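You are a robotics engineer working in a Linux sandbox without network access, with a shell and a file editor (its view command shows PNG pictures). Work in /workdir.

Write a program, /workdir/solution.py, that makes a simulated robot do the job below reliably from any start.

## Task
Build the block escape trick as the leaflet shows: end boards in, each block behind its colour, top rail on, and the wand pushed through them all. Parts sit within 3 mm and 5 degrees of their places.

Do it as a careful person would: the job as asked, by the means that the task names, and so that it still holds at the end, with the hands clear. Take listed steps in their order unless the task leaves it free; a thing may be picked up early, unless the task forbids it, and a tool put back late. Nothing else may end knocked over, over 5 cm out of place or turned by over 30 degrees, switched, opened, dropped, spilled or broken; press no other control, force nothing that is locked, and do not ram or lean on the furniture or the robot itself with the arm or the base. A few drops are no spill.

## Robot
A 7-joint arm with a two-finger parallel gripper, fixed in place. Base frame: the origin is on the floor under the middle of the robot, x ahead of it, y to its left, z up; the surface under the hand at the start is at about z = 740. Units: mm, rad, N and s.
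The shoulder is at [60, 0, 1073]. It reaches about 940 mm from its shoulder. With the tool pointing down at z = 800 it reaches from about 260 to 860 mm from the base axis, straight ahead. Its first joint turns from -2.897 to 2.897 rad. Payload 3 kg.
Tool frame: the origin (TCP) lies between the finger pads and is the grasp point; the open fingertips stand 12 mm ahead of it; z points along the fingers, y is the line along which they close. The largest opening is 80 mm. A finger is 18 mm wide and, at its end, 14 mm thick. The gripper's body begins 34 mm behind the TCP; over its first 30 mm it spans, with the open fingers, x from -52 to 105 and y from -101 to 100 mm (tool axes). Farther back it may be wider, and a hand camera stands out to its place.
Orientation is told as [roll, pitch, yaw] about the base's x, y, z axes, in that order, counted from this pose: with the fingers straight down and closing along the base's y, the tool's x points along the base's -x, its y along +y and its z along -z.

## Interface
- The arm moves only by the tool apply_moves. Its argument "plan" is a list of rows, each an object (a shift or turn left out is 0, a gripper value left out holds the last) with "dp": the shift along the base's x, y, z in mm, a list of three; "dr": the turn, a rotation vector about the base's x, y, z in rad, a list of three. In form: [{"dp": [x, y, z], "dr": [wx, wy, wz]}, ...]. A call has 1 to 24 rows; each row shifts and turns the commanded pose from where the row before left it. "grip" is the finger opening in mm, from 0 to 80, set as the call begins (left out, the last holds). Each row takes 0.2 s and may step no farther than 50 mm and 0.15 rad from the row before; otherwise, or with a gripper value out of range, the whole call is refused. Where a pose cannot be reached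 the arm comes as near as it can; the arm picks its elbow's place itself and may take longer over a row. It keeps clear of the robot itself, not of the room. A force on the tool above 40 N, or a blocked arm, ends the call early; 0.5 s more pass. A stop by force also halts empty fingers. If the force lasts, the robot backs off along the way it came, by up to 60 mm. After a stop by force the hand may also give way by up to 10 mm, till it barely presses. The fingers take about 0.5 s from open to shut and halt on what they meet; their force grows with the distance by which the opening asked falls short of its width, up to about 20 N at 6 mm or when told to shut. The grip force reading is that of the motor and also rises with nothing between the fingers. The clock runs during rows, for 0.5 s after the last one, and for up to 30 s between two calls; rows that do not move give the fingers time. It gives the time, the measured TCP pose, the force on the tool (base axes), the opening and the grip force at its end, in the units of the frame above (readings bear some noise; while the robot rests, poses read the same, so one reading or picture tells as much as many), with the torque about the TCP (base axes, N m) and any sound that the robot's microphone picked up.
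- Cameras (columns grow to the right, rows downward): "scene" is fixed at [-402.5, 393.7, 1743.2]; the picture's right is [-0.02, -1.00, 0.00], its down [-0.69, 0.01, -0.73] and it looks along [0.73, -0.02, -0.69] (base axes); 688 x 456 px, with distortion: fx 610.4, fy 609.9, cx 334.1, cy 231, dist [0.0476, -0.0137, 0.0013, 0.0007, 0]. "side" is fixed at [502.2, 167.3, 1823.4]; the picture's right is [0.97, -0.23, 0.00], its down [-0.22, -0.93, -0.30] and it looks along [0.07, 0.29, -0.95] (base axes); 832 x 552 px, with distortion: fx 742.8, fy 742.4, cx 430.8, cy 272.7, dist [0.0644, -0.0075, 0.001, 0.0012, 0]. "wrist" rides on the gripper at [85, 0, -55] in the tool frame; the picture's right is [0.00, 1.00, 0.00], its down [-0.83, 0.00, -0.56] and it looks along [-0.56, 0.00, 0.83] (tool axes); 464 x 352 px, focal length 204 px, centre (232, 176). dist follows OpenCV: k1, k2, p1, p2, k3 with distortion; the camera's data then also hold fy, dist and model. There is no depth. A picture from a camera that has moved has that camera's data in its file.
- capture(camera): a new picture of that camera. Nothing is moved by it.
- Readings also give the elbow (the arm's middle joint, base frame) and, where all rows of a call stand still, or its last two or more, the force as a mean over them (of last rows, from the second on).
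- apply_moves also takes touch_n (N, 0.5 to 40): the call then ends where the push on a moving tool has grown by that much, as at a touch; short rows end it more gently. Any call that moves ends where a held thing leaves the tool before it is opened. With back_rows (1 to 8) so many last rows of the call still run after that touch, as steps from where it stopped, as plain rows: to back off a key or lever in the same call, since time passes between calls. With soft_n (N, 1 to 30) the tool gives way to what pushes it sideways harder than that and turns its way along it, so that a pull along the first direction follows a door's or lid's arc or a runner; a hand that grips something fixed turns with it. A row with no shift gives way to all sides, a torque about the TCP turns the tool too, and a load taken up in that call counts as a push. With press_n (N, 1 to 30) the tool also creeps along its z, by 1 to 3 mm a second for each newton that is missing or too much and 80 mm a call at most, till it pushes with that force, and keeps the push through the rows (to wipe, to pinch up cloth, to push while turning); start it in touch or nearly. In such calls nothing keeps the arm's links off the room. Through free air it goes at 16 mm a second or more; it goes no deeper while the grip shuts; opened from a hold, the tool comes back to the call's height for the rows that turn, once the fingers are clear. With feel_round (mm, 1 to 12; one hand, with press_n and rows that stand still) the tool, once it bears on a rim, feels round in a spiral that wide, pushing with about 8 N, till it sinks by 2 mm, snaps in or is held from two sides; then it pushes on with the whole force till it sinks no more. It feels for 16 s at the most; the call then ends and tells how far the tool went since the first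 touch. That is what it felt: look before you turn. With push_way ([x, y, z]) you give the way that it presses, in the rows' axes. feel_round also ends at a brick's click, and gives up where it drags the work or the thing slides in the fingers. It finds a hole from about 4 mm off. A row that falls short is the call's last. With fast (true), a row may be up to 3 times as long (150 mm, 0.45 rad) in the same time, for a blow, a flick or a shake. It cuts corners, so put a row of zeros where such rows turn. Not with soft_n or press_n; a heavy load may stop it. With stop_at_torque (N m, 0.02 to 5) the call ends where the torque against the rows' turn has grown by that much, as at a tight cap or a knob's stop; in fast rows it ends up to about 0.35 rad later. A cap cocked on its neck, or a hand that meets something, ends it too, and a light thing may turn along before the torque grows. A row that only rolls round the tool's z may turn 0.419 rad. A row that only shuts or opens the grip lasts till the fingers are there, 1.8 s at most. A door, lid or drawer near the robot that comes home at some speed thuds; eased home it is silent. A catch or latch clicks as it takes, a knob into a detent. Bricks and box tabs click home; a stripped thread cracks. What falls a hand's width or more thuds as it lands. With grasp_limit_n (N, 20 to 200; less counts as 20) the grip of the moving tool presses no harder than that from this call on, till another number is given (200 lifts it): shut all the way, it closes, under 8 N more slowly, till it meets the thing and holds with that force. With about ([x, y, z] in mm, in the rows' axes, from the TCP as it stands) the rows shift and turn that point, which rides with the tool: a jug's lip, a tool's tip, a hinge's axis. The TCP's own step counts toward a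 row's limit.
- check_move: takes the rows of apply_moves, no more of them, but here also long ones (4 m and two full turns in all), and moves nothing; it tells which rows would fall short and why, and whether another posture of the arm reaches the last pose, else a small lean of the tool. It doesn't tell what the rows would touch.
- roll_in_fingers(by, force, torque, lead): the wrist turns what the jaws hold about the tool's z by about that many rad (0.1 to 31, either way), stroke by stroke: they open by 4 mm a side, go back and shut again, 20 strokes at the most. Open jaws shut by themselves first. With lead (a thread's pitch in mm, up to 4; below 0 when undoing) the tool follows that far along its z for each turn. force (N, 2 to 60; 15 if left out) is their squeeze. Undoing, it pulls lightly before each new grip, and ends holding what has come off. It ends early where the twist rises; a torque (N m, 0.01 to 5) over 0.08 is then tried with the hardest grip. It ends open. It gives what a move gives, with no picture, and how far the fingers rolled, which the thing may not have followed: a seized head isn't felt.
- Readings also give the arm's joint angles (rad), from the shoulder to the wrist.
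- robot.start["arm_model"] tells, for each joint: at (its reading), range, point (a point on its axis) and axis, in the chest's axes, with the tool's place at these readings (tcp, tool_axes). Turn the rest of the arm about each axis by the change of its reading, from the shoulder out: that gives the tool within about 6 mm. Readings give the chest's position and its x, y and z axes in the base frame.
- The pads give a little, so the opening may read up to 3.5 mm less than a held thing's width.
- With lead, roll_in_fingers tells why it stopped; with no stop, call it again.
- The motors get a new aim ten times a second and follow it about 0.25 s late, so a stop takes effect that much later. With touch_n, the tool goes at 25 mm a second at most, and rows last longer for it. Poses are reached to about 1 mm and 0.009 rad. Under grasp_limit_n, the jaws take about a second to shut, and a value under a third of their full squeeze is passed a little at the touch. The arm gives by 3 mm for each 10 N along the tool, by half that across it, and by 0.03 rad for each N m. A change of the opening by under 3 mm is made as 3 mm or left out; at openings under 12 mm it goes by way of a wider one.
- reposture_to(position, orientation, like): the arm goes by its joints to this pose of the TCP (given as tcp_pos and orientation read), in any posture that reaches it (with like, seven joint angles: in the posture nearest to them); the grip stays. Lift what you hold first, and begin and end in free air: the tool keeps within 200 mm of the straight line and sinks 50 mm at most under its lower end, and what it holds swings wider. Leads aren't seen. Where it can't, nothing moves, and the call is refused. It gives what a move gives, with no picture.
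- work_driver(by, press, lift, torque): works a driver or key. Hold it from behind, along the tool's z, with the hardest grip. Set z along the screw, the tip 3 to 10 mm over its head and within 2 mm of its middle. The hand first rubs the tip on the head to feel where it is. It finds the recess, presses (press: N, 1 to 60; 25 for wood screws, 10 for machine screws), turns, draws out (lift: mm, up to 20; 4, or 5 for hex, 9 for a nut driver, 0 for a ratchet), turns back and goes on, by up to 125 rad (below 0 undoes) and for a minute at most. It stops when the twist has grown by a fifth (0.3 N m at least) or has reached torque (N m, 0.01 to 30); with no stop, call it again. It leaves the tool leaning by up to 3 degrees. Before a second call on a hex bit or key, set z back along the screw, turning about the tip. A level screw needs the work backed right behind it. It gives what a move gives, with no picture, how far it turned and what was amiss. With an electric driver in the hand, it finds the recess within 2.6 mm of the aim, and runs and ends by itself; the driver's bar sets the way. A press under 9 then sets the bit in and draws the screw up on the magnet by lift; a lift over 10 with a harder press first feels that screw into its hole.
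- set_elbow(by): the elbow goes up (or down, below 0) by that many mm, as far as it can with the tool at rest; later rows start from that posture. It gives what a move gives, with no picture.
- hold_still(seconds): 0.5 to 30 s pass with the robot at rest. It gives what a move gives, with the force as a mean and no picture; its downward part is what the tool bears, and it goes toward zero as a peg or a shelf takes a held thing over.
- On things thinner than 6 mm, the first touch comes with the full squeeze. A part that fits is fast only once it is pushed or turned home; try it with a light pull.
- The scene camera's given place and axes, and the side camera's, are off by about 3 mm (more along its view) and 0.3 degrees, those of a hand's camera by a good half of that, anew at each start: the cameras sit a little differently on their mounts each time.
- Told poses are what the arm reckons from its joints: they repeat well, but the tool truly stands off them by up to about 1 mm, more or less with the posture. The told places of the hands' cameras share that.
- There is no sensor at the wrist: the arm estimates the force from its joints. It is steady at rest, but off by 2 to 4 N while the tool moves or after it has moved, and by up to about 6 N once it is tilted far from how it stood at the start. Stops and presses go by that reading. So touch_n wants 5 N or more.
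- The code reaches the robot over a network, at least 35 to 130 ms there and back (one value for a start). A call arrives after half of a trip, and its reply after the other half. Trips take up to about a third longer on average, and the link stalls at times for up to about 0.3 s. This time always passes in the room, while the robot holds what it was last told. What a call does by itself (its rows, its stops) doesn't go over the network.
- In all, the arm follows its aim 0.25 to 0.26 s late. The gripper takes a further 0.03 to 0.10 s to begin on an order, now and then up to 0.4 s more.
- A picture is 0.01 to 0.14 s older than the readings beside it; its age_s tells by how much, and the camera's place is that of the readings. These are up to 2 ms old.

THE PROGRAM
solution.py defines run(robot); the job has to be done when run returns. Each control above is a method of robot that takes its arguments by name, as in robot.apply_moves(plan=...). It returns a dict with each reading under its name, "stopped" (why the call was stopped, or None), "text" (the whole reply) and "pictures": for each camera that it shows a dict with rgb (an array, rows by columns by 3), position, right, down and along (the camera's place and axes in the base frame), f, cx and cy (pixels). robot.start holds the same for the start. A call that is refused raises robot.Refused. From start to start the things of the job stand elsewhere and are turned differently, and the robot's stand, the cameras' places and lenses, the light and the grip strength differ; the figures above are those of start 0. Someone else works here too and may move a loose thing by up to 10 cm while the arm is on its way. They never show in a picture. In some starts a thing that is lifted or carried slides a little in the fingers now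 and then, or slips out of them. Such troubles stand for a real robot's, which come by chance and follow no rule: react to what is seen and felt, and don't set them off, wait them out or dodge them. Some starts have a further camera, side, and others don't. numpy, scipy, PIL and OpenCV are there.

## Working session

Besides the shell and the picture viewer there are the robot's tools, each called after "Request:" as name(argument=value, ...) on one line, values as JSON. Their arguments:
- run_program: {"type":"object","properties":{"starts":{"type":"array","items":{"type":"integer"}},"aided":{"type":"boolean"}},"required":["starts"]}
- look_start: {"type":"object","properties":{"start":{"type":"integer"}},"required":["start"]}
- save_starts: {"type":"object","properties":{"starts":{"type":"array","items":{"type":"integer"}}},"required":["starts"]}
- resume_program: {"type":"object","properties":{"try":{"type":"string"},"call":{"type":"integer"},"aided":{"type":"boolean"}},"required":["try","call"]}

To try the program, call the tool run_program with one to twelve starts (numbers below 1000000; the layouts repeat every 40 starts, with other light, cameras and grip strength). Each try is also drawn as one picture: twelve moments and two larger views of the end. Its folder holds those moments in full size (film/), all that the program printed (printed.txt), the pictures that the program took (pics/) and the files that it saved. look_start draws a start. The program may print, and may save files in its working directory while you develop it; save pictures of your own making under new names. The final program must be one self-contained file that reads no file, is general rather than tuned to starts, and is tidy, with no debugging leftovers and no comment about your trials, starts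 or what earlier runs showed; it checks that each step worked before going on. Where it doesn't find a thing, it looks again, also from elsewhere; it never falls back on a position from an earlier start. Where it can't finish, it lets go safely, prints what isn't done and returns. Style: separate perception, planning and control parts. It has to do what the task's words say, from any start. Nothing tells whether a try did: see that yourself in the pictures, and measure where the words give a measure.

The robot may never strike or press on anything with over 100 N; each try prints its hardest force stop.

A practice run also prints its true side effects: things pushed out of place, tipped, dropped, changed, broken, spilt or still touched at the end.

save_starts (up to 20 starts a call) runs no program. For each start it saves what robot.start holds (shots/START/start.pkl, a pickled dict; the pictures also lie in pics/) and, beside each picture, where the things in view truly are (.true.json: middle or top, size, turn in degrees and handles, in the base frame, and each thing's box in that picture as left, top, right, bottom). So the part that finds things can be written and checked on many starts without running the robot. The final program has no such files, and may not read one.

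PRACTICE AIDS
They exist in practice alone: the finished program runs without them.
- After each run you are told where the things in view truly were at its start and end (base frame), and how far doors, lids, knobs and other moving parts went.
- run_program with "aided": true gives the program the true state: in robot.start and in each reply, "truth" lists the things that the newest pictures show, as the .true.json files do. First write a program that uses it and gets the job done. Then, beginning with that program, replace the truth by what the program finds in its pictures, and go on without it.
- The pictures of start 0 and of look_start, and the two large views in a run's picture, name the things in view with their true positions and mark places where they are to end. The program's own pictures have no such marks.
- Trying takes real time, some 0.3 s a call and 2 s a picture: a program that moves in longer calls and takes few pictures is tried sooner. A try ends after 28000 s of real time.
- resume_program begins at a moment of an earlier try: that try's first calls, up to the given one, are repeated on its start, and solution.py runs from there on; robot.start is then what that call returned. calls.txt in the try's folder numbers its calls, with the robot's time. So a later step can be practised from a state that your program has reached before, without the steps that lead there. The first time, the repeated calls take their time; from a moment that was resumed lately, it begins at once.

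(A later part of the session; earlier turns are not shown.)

```bash
cd /workdir && cat dev/resume275.py && cat dev/hook.py | head -80
```

```text
def run(robot):
    import types
    start = pickle.load(open('/workdir/shots/275/start.pkl', 'rb'))
    log = pickle.load(open('/workdir/runs/029_start275/log.pkl', 'rb'))
    e = [v for v in log['views'] if v['n'] == 46][0]
    proxy = Proxy(robot)
    b = Builder(types.SimpleNamespace(start=start))
    b.arm = Arm(proxy)
    sc = b.scene
    sc.mount, sc.cast = e['mount'], e['cast']
    for t, (n, p, s) in zip(sc.furniture + sc.parts, e['poses']):
        t.pose = p
    sc.dots = ['green', 'red', 'yellow', 'purple', 'orange', 'blue']; sc.plinth.shape = plinth_shape(sc.dots); steps = assign_places(sc)
    for t, (n, p, s) in zip(sc.furniture + sc.parts, e['poses']):
        if s: t.seat = min(sc.vacant(t), key=lambda pl: apart(pl.pose, t.pose)[0])
    sc.overview = [View(v['pic'], v['tool'], v['gap'], e['mount'], e['cast']) for v in log['views'][:4]]
    sc.wand.pose = [x for x in log['events'] if x['kind'] == 'track' and x['name'] == 'wand'][0]['pose']
    rep = [c for c in log['calls'] if c[0] == 185][0][3]
    g = np.zeros(1, GRASP)[0]
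    g['pose'], g['width'] = inverse(sc.wand.pose) @ tool_pose(rep['tcp_pos'], *rep['orientation'][::-1]), 12
    b.load = Load(sc.wand, g)
    poses = [b.arm.aim]
    for row in [c for c in log['calls'] if c[0] == 189][0][2]['plan']:
        poses.append(displaced(poses[-1], row['dp'], row['dr']))
    try:
        try:
            b.move(poses[1:])
        except Setback:
            say('backed off to', desc(b.arm.pose), b.arm.joints)
            b.recover()
        b.assemble(steps, sc.parts[-2:])
        verdict(robot)
    finally:
        open('hook.txt', 'w').write('\n'.join(LINES) + '\n')
        pickle.dump(LOG, open('log.pkl', 'wb'))
# ---- development hook: logs calls, views and estimates against the truth
import pickle, time, traceback, json
np.set_printoptions(precision=1, suppress=True, linewidth=200)
LOG = dict(views=[], events=[], calls=[])
STATE = dict(truth={}, clock=0.0, n=0, pic=0)
NAMES = {'plinth': 'weighted plinth', 'wand': 'black wand', 'basket': 'washing basket', 'leaflet': 'block escape leaflet'}
LINES = []


def say(*a):
    LINES.append(' '.join(map(str, (f"[{STATE['clock']:.0f}s c{STATE['n']} p{STATE['pic']}]", *a))))


class Proxy:
    def __init__(self, robot):
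        self.robot = robot

    def __getattr__(self, name):
        target = getattr(self.robot, name)
        if name in ('start', 'Refused'):
            return target

        def call(**k):
            r = target(**k)
            STATE['n'] += 1
            STATE['clock'] = r.get('clock', STATE['clock'])
            if name == 'capture':
                STATE['pic'] += 1
                STATE['raw'] = r['pictures']['wrist']
                STATE['truth'] = r.get('truth') or []
            else:
                STATE['reply'] = r
                LOG['calls'].append((STATE['n'], name, k, {q: v for q, v in r.items() if q not in ('pictures', 'truth')}))
                if (r['stopped'] and 'as was asked' not in str(r['stopped']) and 'it sank' not in str(r['stopped'])) or 'out of reach' in r['text']:
                    say('   STOP', r['stopped'], [l[:160] for l in r['text'].split('\n') if 'reach' in l], r['tcp_pos'], r['force'], r['finger_gap'], r['joint angles'])
                heard = [l for l in r['text'].split('\n') if 'sound' in l or 'thud' in l]
                if heard:
                    say('   SOUND', heard)
            return r
        return call


def off_truth(thing):
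    ts = [t for t in STATE['truth'] or [] if t['name'] == NAMES.get(thing.name, thing.name)]
    if not ts or thing.pose is None:
        return ''
    t = min(ts, key=lambda t: np.linalg.norm(np.array(t['centre']) - thing.pose[:3, 3]))
    return f"err {thing.pose[:3, 3] - t['centre']} {wrap(yaw_of(thing.pose) - t.get('yaw', 0) * DEG, np.pi) / DEG:.1f}" + (f" tilt{t['tilt']}" if t.get('tilt', 0) > 2 else '')


def rel(a, b):
    m, s = difference(np.eye(4), inverse(a) @ b)
    return f'{m} {s / DEG}'


def wrap_method(cls, name, after=None, before=None):
    inner = getattr(cls, name)

    def outer(self, *a, **k):
        ctx = before(self, *a, **k) if before else None
        try:
            r = inner(self, *a, **k)
        except Setback as e:
            if not getattr(e, 'told', False):
                say('SETBACK in', name, ':', e, STATE.get('feel') if name in ('insert', 'seize') else ''); e.told = True
            if name == 'insert':
                event('miss', self.load and self.load.thing, place=a[0].pose, goal=a[1], misses=a[0].misses - 1, at=STATE['felt'])
            raise
        if after:
            after(self, r, ctx, *a, **k)
        return r
    setattr(cls, name, outer)


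def event(kind, thing, **k):
    LOG['events'].append(dict(kind=kind, pic=STATE['pic'], call=STATE['n'], name=thing and thing.name, pose=thing and thing.pose is not None and thing.pose.copy(), **k))


def qual(sc, t, views):
    if t.pose is None:
```

```bash
cd /workdir && ./build.sh && awk 'length>120' solution.py | wc -l && grep -nE "hook|truth|pickle|open\(" solution.py; sed -n 400,575p src/40_control.py
```

```text
0
                arm.settle(mouth, back, thing.shape.radius * 0.7)
            if place in self.scene.wand.places:
                self.thread(-back * short())
            else:
                self.lower(place, short)
        if self.has_slipped():
            raise Setback(f'the {thing.name} slipped out')
        if short() > place.leeway:
            place.misses += 1
            self.load.misses += 1
            self.plinth_in_doubt = short() < place.entry - 10 or place.misses == 3
            arm.follow([hover], step=12.0)
            raise Setback(f'the {thing.name} did not go in')

    def let_go(self, like):
        """Opens the fingers and backs off; the thing is taken to lie as it was held."""
        load, self.load = self.load, None
        load.thing.pose = load.thing.shape.nearest(load.pose(self.arm.pose), like)
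        load.thing.views = []
        self.arm.grip(load.grasp['width'] + RELEASE)
        self.move([self.arm.aim @ shift(z=-back) for back in (8, 20, 40, STANDOFF)])

    def put_back(self):
        """Takes the load back to where it came from, lowers it till it touches, and lets go."""
        thing, origin = self.load.thing, self.load.origin
        self.travel(moved(origin, LIFT * Z))
        self.arm.feel(origin)
        self.let_go(thing.pose)
        thing.lose(thing.pose[:3, 3])

    def confirm(self, part, place):
        """Looks whether a part that was felt to go in is in its place: from where the hand is, then from the sides."""
        scene, views = self.scene, [self.look()]
        offset = scene.wand_offset() if part is scene.wand else 0

        def presume():
            part.seat, part.pose, part.views = place, scene.in_holes(offset) if part is scene.wand else place.pose, []

        presume()
        scene.track_plinth(views)
        self.check([part], views)
        if part.seat is None:
            presume()
            self.inspect([part])

    def deliver(self, direct):
        """Sets the load in its place or, where that cannot be done with this grasp, on a spare place."""
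        thing = self.load.thing
        chosen = self.present(thing.places) if direct and self.load.misses < 4 else None
        if chosen is None:
            spare = self.planner.spare_place(thing, self.load.grasp[None], 0)
            chosen = spare and self.present([spare[0]])
        if chosen is None:
            self.put_back()
            raise Setback(f'there is nowhere to set the {thing.name} down')
        place = chosen[0]
        self.insert(*chosen)
        self.let_go(place.pose)
        if place.anchor:
            self.confirm(thing, place)
        else:
            Ground().settle(thing.shape, thing.pose[None])

    def drag(self, part, tool, way):
        """Draws a part along with the shut fingers pressed lightly on its top."""
        self.travel(moved(tool, STANDOFF * Z))
        self.arm.grip(0)
        depth = part.shape.solids.at(part.pose).corners()[:, 2].max() - part.pose[2, 3]
        part.lose(part.pose[:3, 3] + way)
        self.move([moved(tool, 15 * Z)], step=15.0)
        if not self.arm.feel(moved(tool, -(depth + 2) * Z), step=GENTLY):
            self.arm.press([moved(self.arm.aim, way)])
        self.move([moved(self.arm.aim, STANDOFF * Z)], step=20.0)

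    def push_wand(self):
        """Takes the wand by its free end and pushes it farther in."""
        scene, wand, known = self.scene, self.scene.wand, self.scene.wand_offset()

        def stroke(_, hand):
            """A small offset is known better from the sides than from the look along the wand."""
            if abs(known) < 8 and abs(scene.wand_offset() - known) < 4:
                wand.pose = scene.in_holes(known)
            return self.planner.stroke(wand, hand)

        chosen = self.approach(wand, stroke)
        if chosen is None:
            wand.lose(wand.pose[:3, 3])
            raise Setback('there is no way to take hold of the wand')
        grasp, gap, way = chosen
        self.seize(wand, grasp, gap)
        level = scene.levelled_wand() @ grasp['pose']
        self.arm.feel(level)
        self.arm.feel(moved(level, way), step=GENTLY)
        self.let_go(wand.pose)
        wand.pose = scene.in_holes(scene.wand_offset())

    # ---------------------------------------------------------------- the steps of the job

    def is_in_place(self, part, slack=SEATED[0]):
        return part.seat is not None and (part is not self.scene.wand or abs(self.scene.wand_offset()) < slack)

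    def is_done(self, part):
        """The wand is centred more closely than it has to be, for its offset is not seen exactly."""
        return self.is_in_place(part, WAND_SLACK)

    def make_room(self, thing):
        """Sets aside a part that is in the thing's way or, where none can be gripped, draws one aside."""
        other = self.planner.hindrance(thing, self.arm.aim)
        if other and self.fetch(other, direct=False):
            return self.deliver(direct=False)
        chosen = self.planner.drag(thing, self.arm.aim)
        if chosen is None:
            thing.lose(thing.pose[:3, 3])
            raise Setback(f'there is no way to take hold of the {thing.name}')
        return self.drag(*chosen)

    def carry_on(self, thing):
        """Takes a part one move nearer to its place."""
        if self.load or self.fetch(thing, direct=True):
            self.deliver(direct=self.load.thing is thing)
        else:
            self.make_room(thing)

    def install(self, thing):
        for _ in range(12):
            self.find_lost_parts()
            if self.is_done(thing):
                return
            if thing.seat:
                self.push_wand()
            else:
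                self.carry_on(thing)
        raise Trouble(f'the {thing.name} could not be brought to its place')

    def assemble(self, steps, inspected):
        """Does the steps in their order, till a look from the sides shows the inspected parts in their places."""
        for _ in range(4):
            for step in steps:
                while waiting := [part for part in step if not self.is_done(part)]:
                    easy = (p for p in waiting
                            if p.pose is not None and self.planner.grasp(p, self.arm.aim, indirect=False))
                    self.persist(self.install, next(easy, waiting[0]) if len(waiting) > 1 else waiting[0], tries=16)
            self.persist(self.inspect, inspected)
            if all(map(self.is_done, inspected)):
                return
        if not all(map(self.is_in_place, inspected)):
            raise Trouble('the parts do not stay in their places')

    def build(self):
        scene = self.scene
        self.persist(self.survey)
        self.persist(self.calibrate)
        self.persist(self.find_parts)
        steps = assign_places(scene)
        self.assemble(steps[:-2], scene.parts[:-2])
        self.assemble(steps, scene.parts[-2:])

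    def give_up(self):
        """Sets down what the hand holds, where it came from or else right below, and lifts the hand clear."""
        with contextlib.suppress(Trouble):
            self.persist(lambda: self.load and self.put_back(), tries=2)
        with contextlib.suppress(Setback):
            if self.load:
                self.arm.feel(moved(self.arm.aim, (TABLE + 12 - self.arm.aim[2, 3]) * Z))
                self.let_go(self.load.thing.pose)
            self.recover()


def run(robot):
    builder = Builder(robot)
    try:
        builder.build()
    except (Trouble, np.linalg.LinAlgError) as trouble:
        builder.give_up()
        missing = [part.name for part in builder.scene.parts if not builder.is_in_place(part)]
        print(f'Not finished: {trouble}. Not in place: {", ".join(missing) or "none that is known"}.')
```

```bash
cd /workdir && cp solution.py solution_run054.py && cp -r src src_ctx14 && cat dev/measure.py && cat dev/end051.txt | head -3
```

```text
"""lines: start, plinth x y yaw; then x y yaw of green red yellow purple orange blue board board rail wand (heights all 781/786/807/780)"""
import sys, numpy as np
for l in open(sys.argv[1]):
    v=np.array(l.replace(';',' ').split(),float); s,P,Q=int(v[0]),v[1:4],v[4:].reshape(10,3)
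    a=np.radians(P[2]); R=np.array([[np.cos(a),-np.sin(a)],[np.sin(a),np.cos(a)]])
    p=(Q[:,:2]-P[:2])@R
    goal=np.zeros((10,2)); goal[:6,0]=np.arange(-90,91,36); goal[6:8,0]=117.5*np.sign(p[6:8,0]); assert goal[6,0]==-goal[7,0]
    d=np.hypot(np.linalg.norm(p-goal,axis=1),[0]*9+[1]); t=np.abs((Q[:,2]-P[2]+90)%180-90)
    print(s,'worst %.1f mm, %.0f deg'%(d.max(),t.max()),'OK' if d.max()<=3 and t.max()<=5 else 'FAIL')
1146 475 444 -127; 531 516 -127; 508 487 -128; 486 458 -127; 465 430 -127; 443 401 53; 422 372 -127; 547 538 -127; 405 350 -127; 476 443 53; 476 444 53
1147 525 -76 -126; 578 -3 -126; 557 -32 -126; 536 -61 -126; 514 -90 -126; 493 -119 54; 472 -148 -126; 594 19 -126; 456 -170 -126; 526 -75 54; 524 -76 -126
1148 554 110 24; 472 74 -156; 504 88 -156; 538 103 -156; 571 118 -156; 603 132 -156; 636 147 -156; 661 158 -156; 446 62 -156; 554 111 24; 555 110 -156
```

Request:
run_program(starts=[1156,1157,1158,1159,1160,1161,1162,1163,1164,1165,1195])

```text
start 1156: the program ran to its end; ended at 340 s after 206 calls; force stops 0; side effects: none; picture: runs/054_start1156/film.png
truly, at the start (base frame, mm): weighted plinth middle [356.0, 486.0, 755.0], turned -154.0 degrees; green block middle [253.0, 718.0, 762.0], turned 30.0 degrees; red block middle [261.0, 612.0, 762.0], turned -40.0 degrees; yellow block middle [216.0, 752.0, 762.0], turned -130.0 degrees; purple block middle [170.0, 708.0, 762.0], turned -46.0 degrees; orange block middle [307.0, 657.0, 762.0], turned 44.0 degrees; blue block middle [215.0, 660.0, 762.0], turned 44.0 degrees; end board middle [282.0, 780.0, 774.0], turned -46.0 degrees; end board middle [338.0, 722.0, 774.0], turned -46.0 degrees; top rail middle [729.0, 384.0, 762.0], turned -43.0 degrees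; black wand middle [695.0, 347.0, 762.0], turned -43.0 degrees; block tray middle [263.0, 706.0, 746.0], turned -46.0 degrees; red t-shirt middle [83.0, 898.0, 790.0], its own corners (two of the hem, then the upper outer ends) [[123.0, 798.0, 746.0], [113.0, 834.0, 745.0], [180.0, 858.0, 774.0], [169.0, 848.0, 748.0]], the middle of its top edge [58.0, 955.0, 823.0], 12% lying open; washing basket middle [85.0, 905.0, 782.0], turned -135.0 degrees
truly, at the end (base frame, mm): weighted plinth middle [356.0, 486.0, 755.0], turned -154.0 degrees; green block middle [436.0, 525.0, 781.0], turned 26.0 degrees; red block middle [404.0, 510.0, 781.0], turned 25.0 degrees; yellow block middle [372.0, 494.0, 781.0], turned -154.0 degrees; purple block middle [339.0, 478.0, 781.0], turned -154.0 degrees; orange block middle [307.0, 462.0, 781.0], turned 26.0 degrees; blue block middle [275.0, 447.0, 781.0], turned 26.0 degrees; end board middle [461.0, 537.0, 786.0], turned 26.0 degrees; end board middle [250.0, 435.0, 786.0], turned 26.0 degrees; top rail middle [357.0, 486.0, 807.0], turned 26.0 degrees; black wand middle [356.0, 486.0, 780.0], turned 26.0 degrees; block escape leaflet middle [601.0, 736.0, 873.0], turned -46.0 degrees; block tray middle [263.0, 706.0, 746.0], turned -46.0 degrees; wand tray middle [714.0, 368.0, 751.0], turned -43.0 degrees

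start 1157: the program ran to its end; ended at 366 s after 218 calls; force stops 0; side effects: none; picture: runs/054_start1157/film.png
truly, at the start (base frame, mm): weighted plinth middle [543.0, -51.0, 755.0], turned -88.0 degrees; green block middle [628.0, 220.0, 762.0], turned -95.0 degrees; red block middle [564.0, 154.0, 762.0], turned -84.0 degrees; yellow block middle [619.0, 289.0, 762.0], turned -117.0 degrees; purple block middle [564.0, 286.0, 762.0], turned -90.0 degrees; orange block middle [628.0, 154.0, 762.0], turned 0.0 degrees; blue block middle [564.0, 220.0, 762.0], turned 0.0 degrees; end board middle [695.0, 260.0, 774.0], turned -90.0 degrees; end board middle [695.0, 180.0, 774.0], turned -90.0 degrees; top rail middle [745.0, -299.0, 762.0], turned -89.0 degrees; black wand middle [695.0, -299.0, 762.0], turned -89.0 degrees; block tray middle [630.0, 220.0, 746.0], turned -90.0 degrees; block escape leaflet middle [895.0, -20.0, 873.0], turned -90.0 degrees; wand tray middle [723.0, -299.0, 751.0], turned -89.0 degrees
truly, at the end (base frame, mm): weighted plinth middle [543.0, -51.0, 755.0], turned -88.0 degrees; green block middle [539.0, 39.0, 781.0], turned -88.0 degrees; red block middle [541.0, 3.0, 781.0], turned -88.0 degrees; yellow block middle [542.0, -33.0, 781.0], turned -87.0 degrees; purple block middle [544.0, -69.0, 781.0], turned -88.0 degrees; orange block middle [545.0, -105.0, 781.0], turned -88.0 degrees; blue block middle [546.0, -141.0, 781.0], turned -88.0 degrees; end board middle [538.0, 66.0, 786.0], turned -87.0 degrees; end board middle [547.0, -169.0, 786.0], turned -88.0 degrees; top rail middle [543.0, -51.0, 807.0], turned -88.0 degrees; black wand middle [543.0, -51.0, 780.0], turned -88.0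 degrees; block tray middle [630.0, 220.0, 746.0], turned -90.0 degrees; block escape leaflet middle [895.0, -20.0, 873.0], turned -90.0 degrees; red t-shirt middle [644.0, 477.0, 790.0], its own corners (two of the hem, then the upper outer ends) [[601.0, 378.0, 746.0], [619.0, 410.0, 745.0], [684.0, 380.0, 774.0], [669.0, 380.0, 748.0]], the middle of its top edge [666.0, 535.0, 823.0], 12% lying open; washing basket middle [650.0, 480.0, 782.0], turned -180.0 degrees

start 1158: the program ran to its end; ended at 360 s after 223 calls; force stops 0; side effects: none; picture: runs/054_start1158/film.png
truly, at the start (base frame, mm): weighted plinth middle [447.0, 397.0, 755.0], turned -154.0 degrees; green block middle [325.0, 616.0, 762.0], turned -48.0 degrees; red block middle [330.0, 525.0, 762.0], turned -37.0 degrees; yellow block middle [276.0, 661.0, 762.0], turned -127.0 degrees; purple block middle [233.0, 614.0, 762.0], turned -43.0 degrees; orange block middle [373.0, 572.0, 762.0], turned 47.0 degrees; blue block middle [281.0, 569.0, 762.0], turned 47.0 degrees; end board middle [340.0, 693.0, 774.0], turned -43.0 degrees; end board middle [399.0, 639.0, 774.0], turned -43.0 degrees; top rail middle [800.0, 320.0, 762.0], turned -45.0 degrees; black wand middle [765.0, 284.0, 762.0], turned -45.0 degrees; block tray middle [326.0, 618.0, 746.0], turned -43.0 degrees; red t-shirt middle [154.0, 828.0, 790.0], its own corners (two of the hem, then the upper outer ends) [[193.0, 728.0, 746.0], [184.0, 763.0, 745.0], [251.0, 787.0, 774.0], [240.0, 777.0, 748.0]], the middle of its top edge [128.0, 884.0, 823.0], 12% lying open
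truly, at the end (base frame, mm): weighted plinth middle [447.0, 397.0, 755.0], turned -154.0 degrees; green block middle [528.0, 437.0, 781.0], turned -154.0 degrees; red block middle [495.0, 421.0, 781.0], turned 27.0 degrees; yellow block middle [463.0, 405.0, 781.0], turned -154.0 degrees; purple block middle [430.0, 389.0, 781.0], turned -154.0 degrees; orange block middle [398.0, 373.0, 781.0], turned 26.0 degrees; blue block middle [366.0, 357.0, 781.0], turned 26.0 degrees; end board middle [552.0, 450.0, 786.0], turned -154.0 degrees; end board middle [341.0, 345.0, 786.0], turned 26.0 degrees; top rail middle [446.0, 397.0, 807.0], turned 26.0 degrees; black wand middle [445.0, 397.0, 780.0], turned 26.0 degrees; block escape leaflet middle [677.0, 663.0, 873.0], turned -47.0 degrees; wand tray middle [785.0, 304.0, 751.0], turned -45.0 degrees; block tray middle [326.0, 618.0, 746.0], turned -43.0 degrees

start 1159: the program ran to its end; ended at 360 s after 211 calls; force stops 0; side effects: none; picture: runs/054_start1159/film.png
truly, at the start (base frame, mm): weighted plinth middle [517.0, -10.0, 755.0], turned 52.0 degrees; green block middle [602.0, 277.0, 762.0], turned -96.0 degrees; red block middle [537.0, 212.0, 762.0], turned -85.0 degrees; yellow block middle [603.0, 343.0, 762.0], turned -175.0 degrees; purple block middle [539.0, 344.0, 762.0], turned -91.0 degrees; orange block middle [601.0, 211.0, 762.0], turned -1.0 degrees; blue block middle [538.0, 278.0, 762.0], turned -1.0 degrees; end board middle [669.0, 317.0, 774.0], turned -91.0 degrees; end board middle [669.0, 237.0, 774.0], turned -91.0 degrees; top rail middle [745.0, -276.0, 762.0], turned -90.0 degrees; black wand middle [695.0, -277.0, 762.0], turned -90.0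 degrees
truly, at the end (base frame, mm): weighted plinth middle [517.0, -10.0, 755.0], turned 52.0 degrees; green block middle [462.0, -81.0, 781.0], turned -128.0 degrees; red block middle [484.0, -53.0, 781.0], turned -128.0 degrees; yellow block middle [506.0, -25.0, 781.0], turned -128.0 degrees; purple block middle [528.0, 4.0, 781.0], turned -128.0 degrees; orange block middle [550.0, 32.0, 781.0], turned 53.0 degrees; blue block middle [572.0, 61.0, 781.0], turned 53.0 degrees; end board middle [589.0, 83.0, 786.0], turned -128.0 degrees; end board middle [445.0, -103.0, 786.0], turned -128.0 degrees; top rail middle [517.0, -10.0, 807.0], turned 52.0 degrees; black wand middle [517.0, -10.0, 780.0], turned 52.0 degrees; block tray middle [604.0, 277.0, 746.0], turned -91.0 degrees; block escape leaflet middle [895.0, 30.0, 873.0], turned -90.0 degrees; wand tray middle [723.0, -277.0, 751.0], turned -90.0 degrees; red t-shirt middle [644.0, 526.0, 790.0], its own corners (two of the hem, then the upper outer ends) [[601.0, 428.0, 746.0], [619.0, 460.0, 745.0], [684.0, 430.0, 774.0], [669.0, 430.0, 748.0]], the middle of its top edge [666.0, 584.0, 823.0], 12% lying open; washing basket middle [650.0, 530.0, 782.0], turned 180.0 degrees

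start 1160: the program ran to its end; ended at 348 s after 213 calls; force stops 0; side effects: none; picture: runs/054_start1160/film.png
truly, at the start (base frame, mm): weighted plinth middle [506.0, 374.0, 755.0], turned -124.0 degrees; green block middle [420.0, 612.0, 762.0], turned -54.0 degrees; red block middle [415.0, 520.0, 762.0], turned -43.0 degrees; yellow block middle [377.0, 662.0, 762.0], turned -133.0 degrees; purple block middle [328.0, 619.0, 762.0], turned -49.0 degrees; orange block middle [463.0, 562.0, 762.0], turned 41.0 degrees; blue block middle [372.0, 570.0, 762.0], turned 41.0 degrees; end board middle [444.0, 686.0, 774.0], turned -49.0 degrees; end board middle [497.0, 626.0, 774.0], turned -49.0 degrees; top rail middle [871.0, 320.0, 762.0], turned -45.0 degrees; black wand middle [836.0, 284.0, 762.0], turned -45.0 degrees; block tray middle [421.0, 613.0, 746.0], turned -49.0 degrees
truly, at the end (base frame, mm): weighted plinth middle [506.0, 374.0, 755.0], turned -124.0 degrees; green block middle [556.0, 449.0, 781.0], turned -124.0 degrees; red block middle [536.0, 419.0, 781.0], turned -124.0 degrees; yellow block middle [516.0, 389.0, 781.0], turned -124.0 degrees; purple block middle [496.0, 359.0, 781.0], turned -124.0 degrees; orange block middle [476.0, 329.0, 781.0], turned 56.0 degrees; blue block middle [456.0, 299.0, 781.0], turned 56.0 degrees; end board middle [441.0, 276.0, 786.0], turned -124.0 degrees; end board middle [571.0, 472.0, 786.0], turned -124.0 degrees; top rail middle [506.0, 374.0, 807.0], turned 56.0 degrees; black wand middle [506.0, 374.0, 780.0], turned 56.0 degrees; block escape leaflet middle [775.0, 633.0, 873.0], turned -45.0 degrees; block tray middle [421.0, 613.0, 746.0], turned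 -49.0 degrees; wand tray middle [856.0, 304.0, 751.0], turned -45.0 degrees

start 1161: the program ran to its end; ended at 376 s after 218 calls; force stops 0; side effects: none; picture: runs/054_start1161/film.png
truly, at the start (base frame, mm): weighted plinth middle [539.0, -74.0, 755.0], turned 69.0 degrees; green block middle [608.0, 323.0, 762.0], turned -103.0 degrees; red block middle [535.0, 267.0, 762.0], turned -92.0 degrees; yellow block middle [618.0, 388.0, 762.0], turned 178.0 degrees; purple block middle [554.0, 397.0, 762.0], turned -98.0 degrees; orange block middle [599.0, 258.0, 762.0], turned -8.0 degrees; blue block middle [558.0, 317.0, 762.0], turned -91.0 degrees; end board middle [680.0, 353.0, 774.0], turned -98.0 degrees; end board middle [669.0, 274.0, 774.0], turned -98.0 degrees; top rail middle [742.0, -240.0, 762.0], turned -90.0 degrees; black wand middle [692.0, -240.0, 762.0], turned -90.0 degrees; block tray middle [610.0, 323.0, 746.0], turned -98.0 degrees; block escape leaflet middle [898.0, 113.0, 873.0], turned -89.0 degrees
truly, at the end (base frame, mm): weighted plinth middle [538.0, -75.0, 755.0], turned 69.0 degrees; green block middle [506.0, -158.0, 781.0], turned -111.0 degrees; red block middle [519.0, -125.0, 781.0], turned -111.0 degrees; yellow block middle [532.0, -91.0, 781.0], turned 69.0 degrees; purple block middle [545.0, -58.0, 781.0], turned -111.0 degrees; orange block middle [557.0, -25.0, 781.0], turned -110.0 degrees; blue block middle [570.0, 9.0, 781.0], turned -111.0 degrees; end board middle [580.0, 35.0, 786.0], turned -111.0 degrees; end board middle [496.0, -184.0, 786.0], turned -111.0 degrees; top rail middle [538.0, -74.0, 807.0], turned -111.0 degrees; black wand middle [538.0,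 -75.0, 780.0], turned -111.0 degrees; block tray middle [610.0, 323.0, 746.0], turned -98.0 degrees; block escape leaflet middle [898.0, 113.0, 873.0], turned -89.0 degrees; wand tray middle [720.0, -240.0, 751.0], turned -90.0 degrees

start 1162: the program ran to its end; ended at 373 s after 218 calls; force stops 0; side effects: none; picture: runs/054_start1162/film.png
truly, at the start (base frame, mm): weighted plinth middle [518.0, -148.0, 755.0], turned -100.0 degrees; green block middle [638.0, 208.0, 762.0], turned -32.0 degrees; red block middle [547.0, 155.0, 762.0], turned -92.0 degrees; yellow block middle [628.0, 277.0, 762.0], turned 178.0 degrees; purple block middle [565.0, 285.0, 762.0], turned -98.0 degrees; orange block middle [611.0, 146.0, 762.0], turned -8.0 degrees; blue block middle [546.0, 230.0, 762.0], turned 84.0 degrees; end board middle [691.0, 242.0, 774.0], turned -98.0 degrees; end board middle [681.0, 163.0, 774.0], turned -98.0 degrees; top rail middle [740.0, -315.0, 762.0], turned -92.0 degrees; black wand middle [690.0, -313.0, 762.0], turned -92.0 degrees; wand tray middle [718.0, -314.0, 751.0], turned -92.0 degrees; block escape leaflet middle [895.0, -20.0, 873.0], turned -90.0 degrees; block tray middle [622.0, 211.0, 746.0], turned -98.0 degrees
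truly, at the end (base frame, mm): weighted plinth middle [518.0, -148.0, 755.0], turned -100.0 degrees; green block middle [534.0, -59.0, 781.0], turned -100.0 degrees; red block middle [528.0, -94.0, 781.0], turned -100.0 degrees; yellow block middle [521.0, -130.0, 781.0], turned 80.0 degrees; purple block middle [514.0, -165.0, 781.0], turned -101.0 degrees; orange block middle [507.0, -201.0, 781.0], turned -101.0 degrees; blue block middle [501.0, -236.0, 781.0], turned 80.0 degrees; end board middle [539.0, -32.0, 786.0], turned -100.0 degrees; end board middle [496.0, -263.0, 786.0], turned -100.0 degrees; top rail middle [518.0, -147.0, 807.0], turned -101.0 degrees; black wand middle [518.0, -147.0, 780.0], turned -101.0 degrees; block tray middle [622.0, 211.0, 746.0], turned -98.0 degrees; block escape leaflet middle [895.0, -20.0, 873.0], turned -90.0 degrees; wand tray middle [718.0, -314.0, 751.0], turned -92.0 degrees

start 1163: the program ran to its end; ended at 359 s after 208 calls; force stops 0; side effects: none; picture: runs/054_start1163/film.png
truly, at the start (base frame, mm): weighted plinth middle [523.0, 428.0, 755.0], turned 28.0 degrees; green block middle [344.0, 622.0, 762.0], turned -55.0 degrees; red block middle [336.0, 530.0, 762.0], turned -44.0 degrees; yellow block middle [301.0, 673.0, 762.0], turned -134.0 degrees; purple block middle [252.0, 632.0, 762.0], turned -50.0 degrees; orange block middle [386.0, 571.0, 762.0], turned 40.0 degrees; blue block middle [294.0, 581.0, 762.0], turned 40.0 degrees; end board middle [370.0, 695.0, 774.0], turned -50.0 degrees; end board middle [421.0, 634.0, 774.0], turned -50.0 degrees; top rail middle [800.0, 320.0, 762.0], turned -45.0 degrees; black wand middle [765.0, 284.0, 762.0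], turned -45.0 degrees
truly, at the end (base frame, mm): weighted plinth middle [522.0, 425.0, 755.0], turned 28.0 degrees; green block middle [443.0, 383.0, 781.0], turned -152.0 degrees; red block middle [474.0, 400.0, 781.0], turned 28.0 degrees; yellow block middle [506.0, 417.0, 781.0], turned -152.0 degrees; purple block middle [538.0, 434.0, 781.0], turned -152.0 degrees; orange block middle [570.0, 451.0, 781.0], turned 28.0 degrees; blue block middle [601.0, 468.0, 781.0], turned 28.0 degrees; end board middle [418.0, 370.0, 786.0], turned -152.0 degrees; end board middle [625.0, 481.0, 786.0], turned 28.0 degrees; top rail middle [521.0, 425.0, 807.0], turned 28.0 degrees; black wand middle [522.0, 425.0, 780.0], turned 28.0 degrees; block escape leaflet middle [689.0, 649.0, 873.0], turned -47.0 degrees; wand tray middle [785.0, 304.0, 751.0], turned -45.0 degrees; block tray middle [345.0, 623.0, 746.0], turned -50.0 degrees

start 1164: the program ran to its end; ended at 371 s after 221 calls; force stops 0; side effects: none; picture: runs/054_start1164/film.png
truly, at the start (base frame, mm): weighted plinth middle [384.0, 420.0, 755.0], turned 17.0 degrees; green block middle [274.0, 664.0, 762.0], turned -54.0 degrees; red block middle [269.0, 572.0, 762.0], turned -43.0 degrees; yellow block middle [231.0, 714.0, 762.0], turned -133.0 degrees; purple block middle [182.0, 672.0, 762.0], turned -49.0 degrees; orange block middle [318.0, 615.0, 762.0], turned 41.0 degrees; blue block middle [226.0, 622.0, 762.0], turned 41.0 degrees; end board middle [298.0, 738.0, 774.0], turned -49.0 degrees; end board middle [351.0, 678.0, 774.0], turned -49.0 degrees; top rail middle [758.0, 353.0, 762.0], turned -46.0 degrees; black wand middle [722.0, 318.0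, 762.0], turned -46.0 degrees
truly, at the end (base frame, mm): weighted plinth middle [383.0, 420.0, 755.0], turned 17.0 degrees; green block middle [297.0, 394.0, 781.0], turned 17.0 degrees; red block middle [332.0, 405.0, 781.0], turned 17.0 degrees; yellow block middle [366.0, 415.0, 781.0], turned -163.0 degrees; purple block middle [400.0, 425.0, 781.0], turned -163.0 degrees; orange block middle [435.0, 435.0, 781.0], turned 17.0 degrees; blue block middle [470.0, 446.0, 781.0], turned 17.0 degrees; end board middle [271.0, 386.0, 786.0], turned 17.0 degrees; end board middle [496.0, 454.0, 786.0], turned -163.0 degrees; top rail middle [383.0, 421.0, 807.0], turned 17.0 degrees; black wand middle [383.0, 420.0, 780.0], turned 17.0 degrees; block tray middle [276.0, 665.0, 746.0], turned -49.0 degrees

start 1165: the program ran to its end; ended at 393 s after 229 calls; force stops 0; side effects: none; picture: runs/054_start1165/film.png
truly, at the start (base frame, mm): weighted plinth middle [539.0, 54.0, 755.0], turned 91.0 degrees; green block middle [630.0, 366.0, 762.0], turned 142.0 degrees; red block middle [571.0, 312.0, 762.0], turned -87.0 degrees; yellow block middle [641.0, 441.0, 762.0], turned -177.0 degrees; purple block middle [577.0, 444.0, 762.0], turned -93.0 degrees; orange block middle [635.0, 310.0, 762.0], turned -3.0 degrees; blue block middle [574.0, 378.0, 762.0], turned -3.0 degrees; end board middle [707.0, 413.0, 774.0], turned -93.0 degrees; end board middle [703.0, 333.0, 774.0], turned -93.0 degrees; top rail middle [745.0, -167.0, 762.0], turned -89.0 degrees; black wand middle [695.0, -168.0, 762.0], turned -89.0 degrees; red t-shirt middle [644.0, 626.0, 790.0], its own corners (two of the hem, then the upper outer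 ends) [[601.0, 528.0, 746.0], [619.0, 560.0, 745.0], [684.0, 530.0, 774.0], [669.0, 530.0, 748.0]], the middle of its top edge [666.0, 684.0, 823.0], 12% lying open; block tray middle [640.0, 375.0, 746.0], turned -93.0 degrees
truly, at the end (base frame, mm): weighted plinth middle [539.0, 54.0, 755.0], turned 91.0 degrees; green block middle [540.0, -36.0, 781.0], turned 91.0 degrees; red block middle [540.0, 0.0, 781.0], turned -89.0 degrees; yellow block middle [539.0, 36.0, 781.0], turned 91.0 degrees; purple block middle [539.0, 72.0, 781.0], turned -89.0 degrees; orange block middle [538.0, 108.0, 781.0], turned 91.0 degrees; blue block middle [538.0, 145.0, 781.0], turned -89.0 degrees; end board middle [537.0, 172.0, 786.0], turned -89.0 degrees; end board middle [541.0, -63.0, 786.0], turned -89.0 degrees; top rail middle [539.0, 54.0, 807.0], turned -89.0 degrees; black wand middle [539.0, 54.0, 780.0], turned -89.0 degrees; block tray middle [640.0, 375.0, 746.0], turned -93.0 degrees; block escape leaflet middle [895.0, 130.0, 873.0], turned -90.0 degrees; wand tray middle [723.0, -168.0, 751.0], turned -89.0 degrees; red t-shirt middle [644.0, 626.0, 790.0], its own corners (two of the hem, then the upper outer ends) [[601.0, 528.0, 746.0], [619.0, 560.0, 745.0], [684.0, 530.0, 774.0], [669.0, 530.0, 748.0]], the middle of its top edge [666.0, 684.0, 823.0], 12% lying open

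start 1195: the program ran to its end; ended at 375 s after 227 calls; force stops 0; side effects: none; picture: runs/054_start1195/film.png
truly, at the start (base frame, mm): weighted plinth middle [516.0, 51.0, 755.0], turned 165.0 degrees; green block middle [628.0, 270.0, 762.0], turned -95.0 degrees; red block middle [579.0, 217.0, 762.0], turned -9.0 degrees; yellow block middle [628.0, 336.0, 762.0], turned -174.0 degrees; purple block middle [564.0, 336.0, 762.0], turned -90.0 degrees; orange block middle [628.0, 204.0, 762.0], turned 0.0 degrees; blue block middle [564.0, 270.0, 762.0], turned 0.0 degrees; end board middle [695.0, 310.0, 774.0], turned -90.0 degrees; end board middle [695.0, 230.0, 774.0], turned -90.0 degrees; top rail middle [737.0, -306.0, 762.0], turned -88.0 degrees; black wand middle [687.0, -308.0, 762.0], turned -88.0 degrees; red t-shirt middle [644.0, 526.0, 790.0], its own corners (two of the hem, then the upper outer ends) [[601.0, 428.0, 746.0], [619.0, 460.0, 745.0], [684.0, 430.0, 774.0], [669.0, 430.0, 748.0]], the middle of its top edge [666.0, 584.0, 823.0], 12% lying open
truly, at the end (base frame, mm): weighted plinth middle [516.0, 51.0, 755.0], turned 165.0 degrees; green block middle [603.0, 28.0, 781.0], turned 164.0 degrees; red block middle [568.0, 37.0, 781.0], turned -15.0 degrees; yellow block middle [534.0, 47.0, 781.0], turned 165.0 degrees; purple block middle [499.0, 56.0, 781.0], turned 165.0 degrees; orange block middle [464.0, 65.0, 781.0], turned -15.0 degrees; blue block middle [429.0, 74.0, 781.0], turned -15.0 degrees; end board middle [629.0, 21.0, 786.0], turned 165.0 degrees; end board middle [403.0, 81.0, 786.0], turned -15.0 degrees; top rail middle [516.0, 51.0, 807.0], turned -15.0 degrees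; black wand middle [515.0, 52.0, 780.0], turned 165.0 degrees; block escape leaflet middle [895.0, 30.0, 873.0], turned -90.0 degrees; block tray middle [630.0, 270.0, 746.0], turned -90.0 degrees; wand tray middle [715.0, -307.0, 751.0], turned -88.0 degrees
```

```bash
cd /workdir && cat > dev/end054.txt <<'E'
1156 356 486 -154; 436 525 26; 404 510 25; 372 494 -154; 339 478 -154; 307 462 26; 275 447 26; 461 537 26; 250 435 26; 357 486 26; 356 486 26
1157 543 -51 -88; 539 39 -88; 541 3 -88; 542 -33 -87; 544 -69 -88; 545 -105 -88; 546 -141 -88; 538 66 -87; 547 -169 -88; 543 -51 -88; 543 -51 -88
1158 447 397 -154; 528 437 -154; 495 421 27; 463 405 -154; 430 389 -154; 398 373 26; 366 357 26; 552 450 -154; 341 345 26; 446 397 26; 445 397 26
1159 517 -10 52; 462 -81 -128; 484 -53 -128; 506 -25 -128; 528 4 -128; 550 32 53; 572 61 53; 589 83 -128; 445 -103 -128; 517 -10 52; 517 -10 52
1160 506 374 -124; 556 449 -124; 536 419 -124; 516 389 -124; 496 359 -124; 476 329 56; 456 299 56; 441 276 -124; 571 472 -124; 506 374 56; 506 374 56
1161 538 -75 69; 506 -158 -111; 519 -125 -111; 532 -91 69; 545 -58 -111; 557 -25 -110; 570 9 -111; 580 35 -111; 496 -184 -111; 538 -74 -111; 538 -75 -111
1162 518 -148 -100; 534 -59 -100; 528 -94 -100; 521 -130 80; 514 -165 -101; 507 -201 -101; 501 -236 80; 539 -32 -100; 496 -263 -100; 518 -147 -101; 518 -147 -101
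1163 522 425 28; 443 383 -152; 474 400 28; 506 417 -152; 538 434 -152; 570 451 28; 601 468 28; 418 370 -152; 625 481 28; 521 425 28; 522 425 28
1164 383 420 17; 297 394 17; 332 405 17; 366 415 -163; 400 425 -163; 435 435 17; 470 446 17; 271 386 17; 496 454 -163; 383 421 17; 383 420 17
1165 539 54 91; 540 -36 91; 540 0 -89; 539 36 91; 539 72 -89; 538 108 91; 538 145 -89; 537 172 -89; 541 -63 -89; 539 54 -89; 539 54 -89
1195 516 51 165; 603 28 164; 568 37 -15; 534 47 165; 499 56 165; 464 65 -15; 429 74 -15; 629 21 165; 403 81 -15; 516 51 -15; 515 52 165
E
python3 dev/measure.py dev/end054.txt; for d in runs/054_*; do echo "$d: $(cat $d/printed.txt | head -3)"; done; ls runs/054_start1195; head -20 runs/054_start1195/calls.txt
```

```text
1156 worst 1.0 mm, 1 deg OK
1157 worst 1.0 mm, 1 deg OK
1158 worst 2.2 mm, 1 deg OK
1159 worst 1.0 mm, 1 deg OK
1160 worst 1.0 mm, 0 deg OK
1161 worst 1.1 mm, 1 deg OK
1162 worst 1.7 mm, 1 deg OK
1163 worst 1.1 mm, 0 deg OK
1164 worst 1.0 mm, 0 deg OK
1165 worst 1.2 mm, 0 deg OK
1195 worst 1.7 mm, 1 deg OK
runs/054_start1156: 
runs/054_start1157: 
runs/054_start1158: 
runs/054_start1159: 
runs/054_start1160: 
runs/054_start1161: 
runs/054_start1162: 
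runs/054_start1163: 
runs/054_start1164: 
runs/054_start1165: 
runs/054_start1195: 
calls.txt
film
film.png
pics
printed.txt
solution.py
1 0.8 s apply_moves
2 6.2 s apply_moves
3 7.8 s apply_moves
4 7.8 s capture
5 10.4 s apply_moves
6 10.5 s capture
7 13.1 s apply_moves
8 13.1 s capture
9 15.8 s apply_moves
10 15.8 s capture
11 30.3 s apply_moves
12 30.3 s capture
13 34.2 s apply_moves
14 34.2 s capture
15 38.1 s apply_moves
16 38.1 s capture
17 42.0 s apply_moves
18 42.0 s capture
19 46.5 s apply_moves
20 46.5 s capture
```

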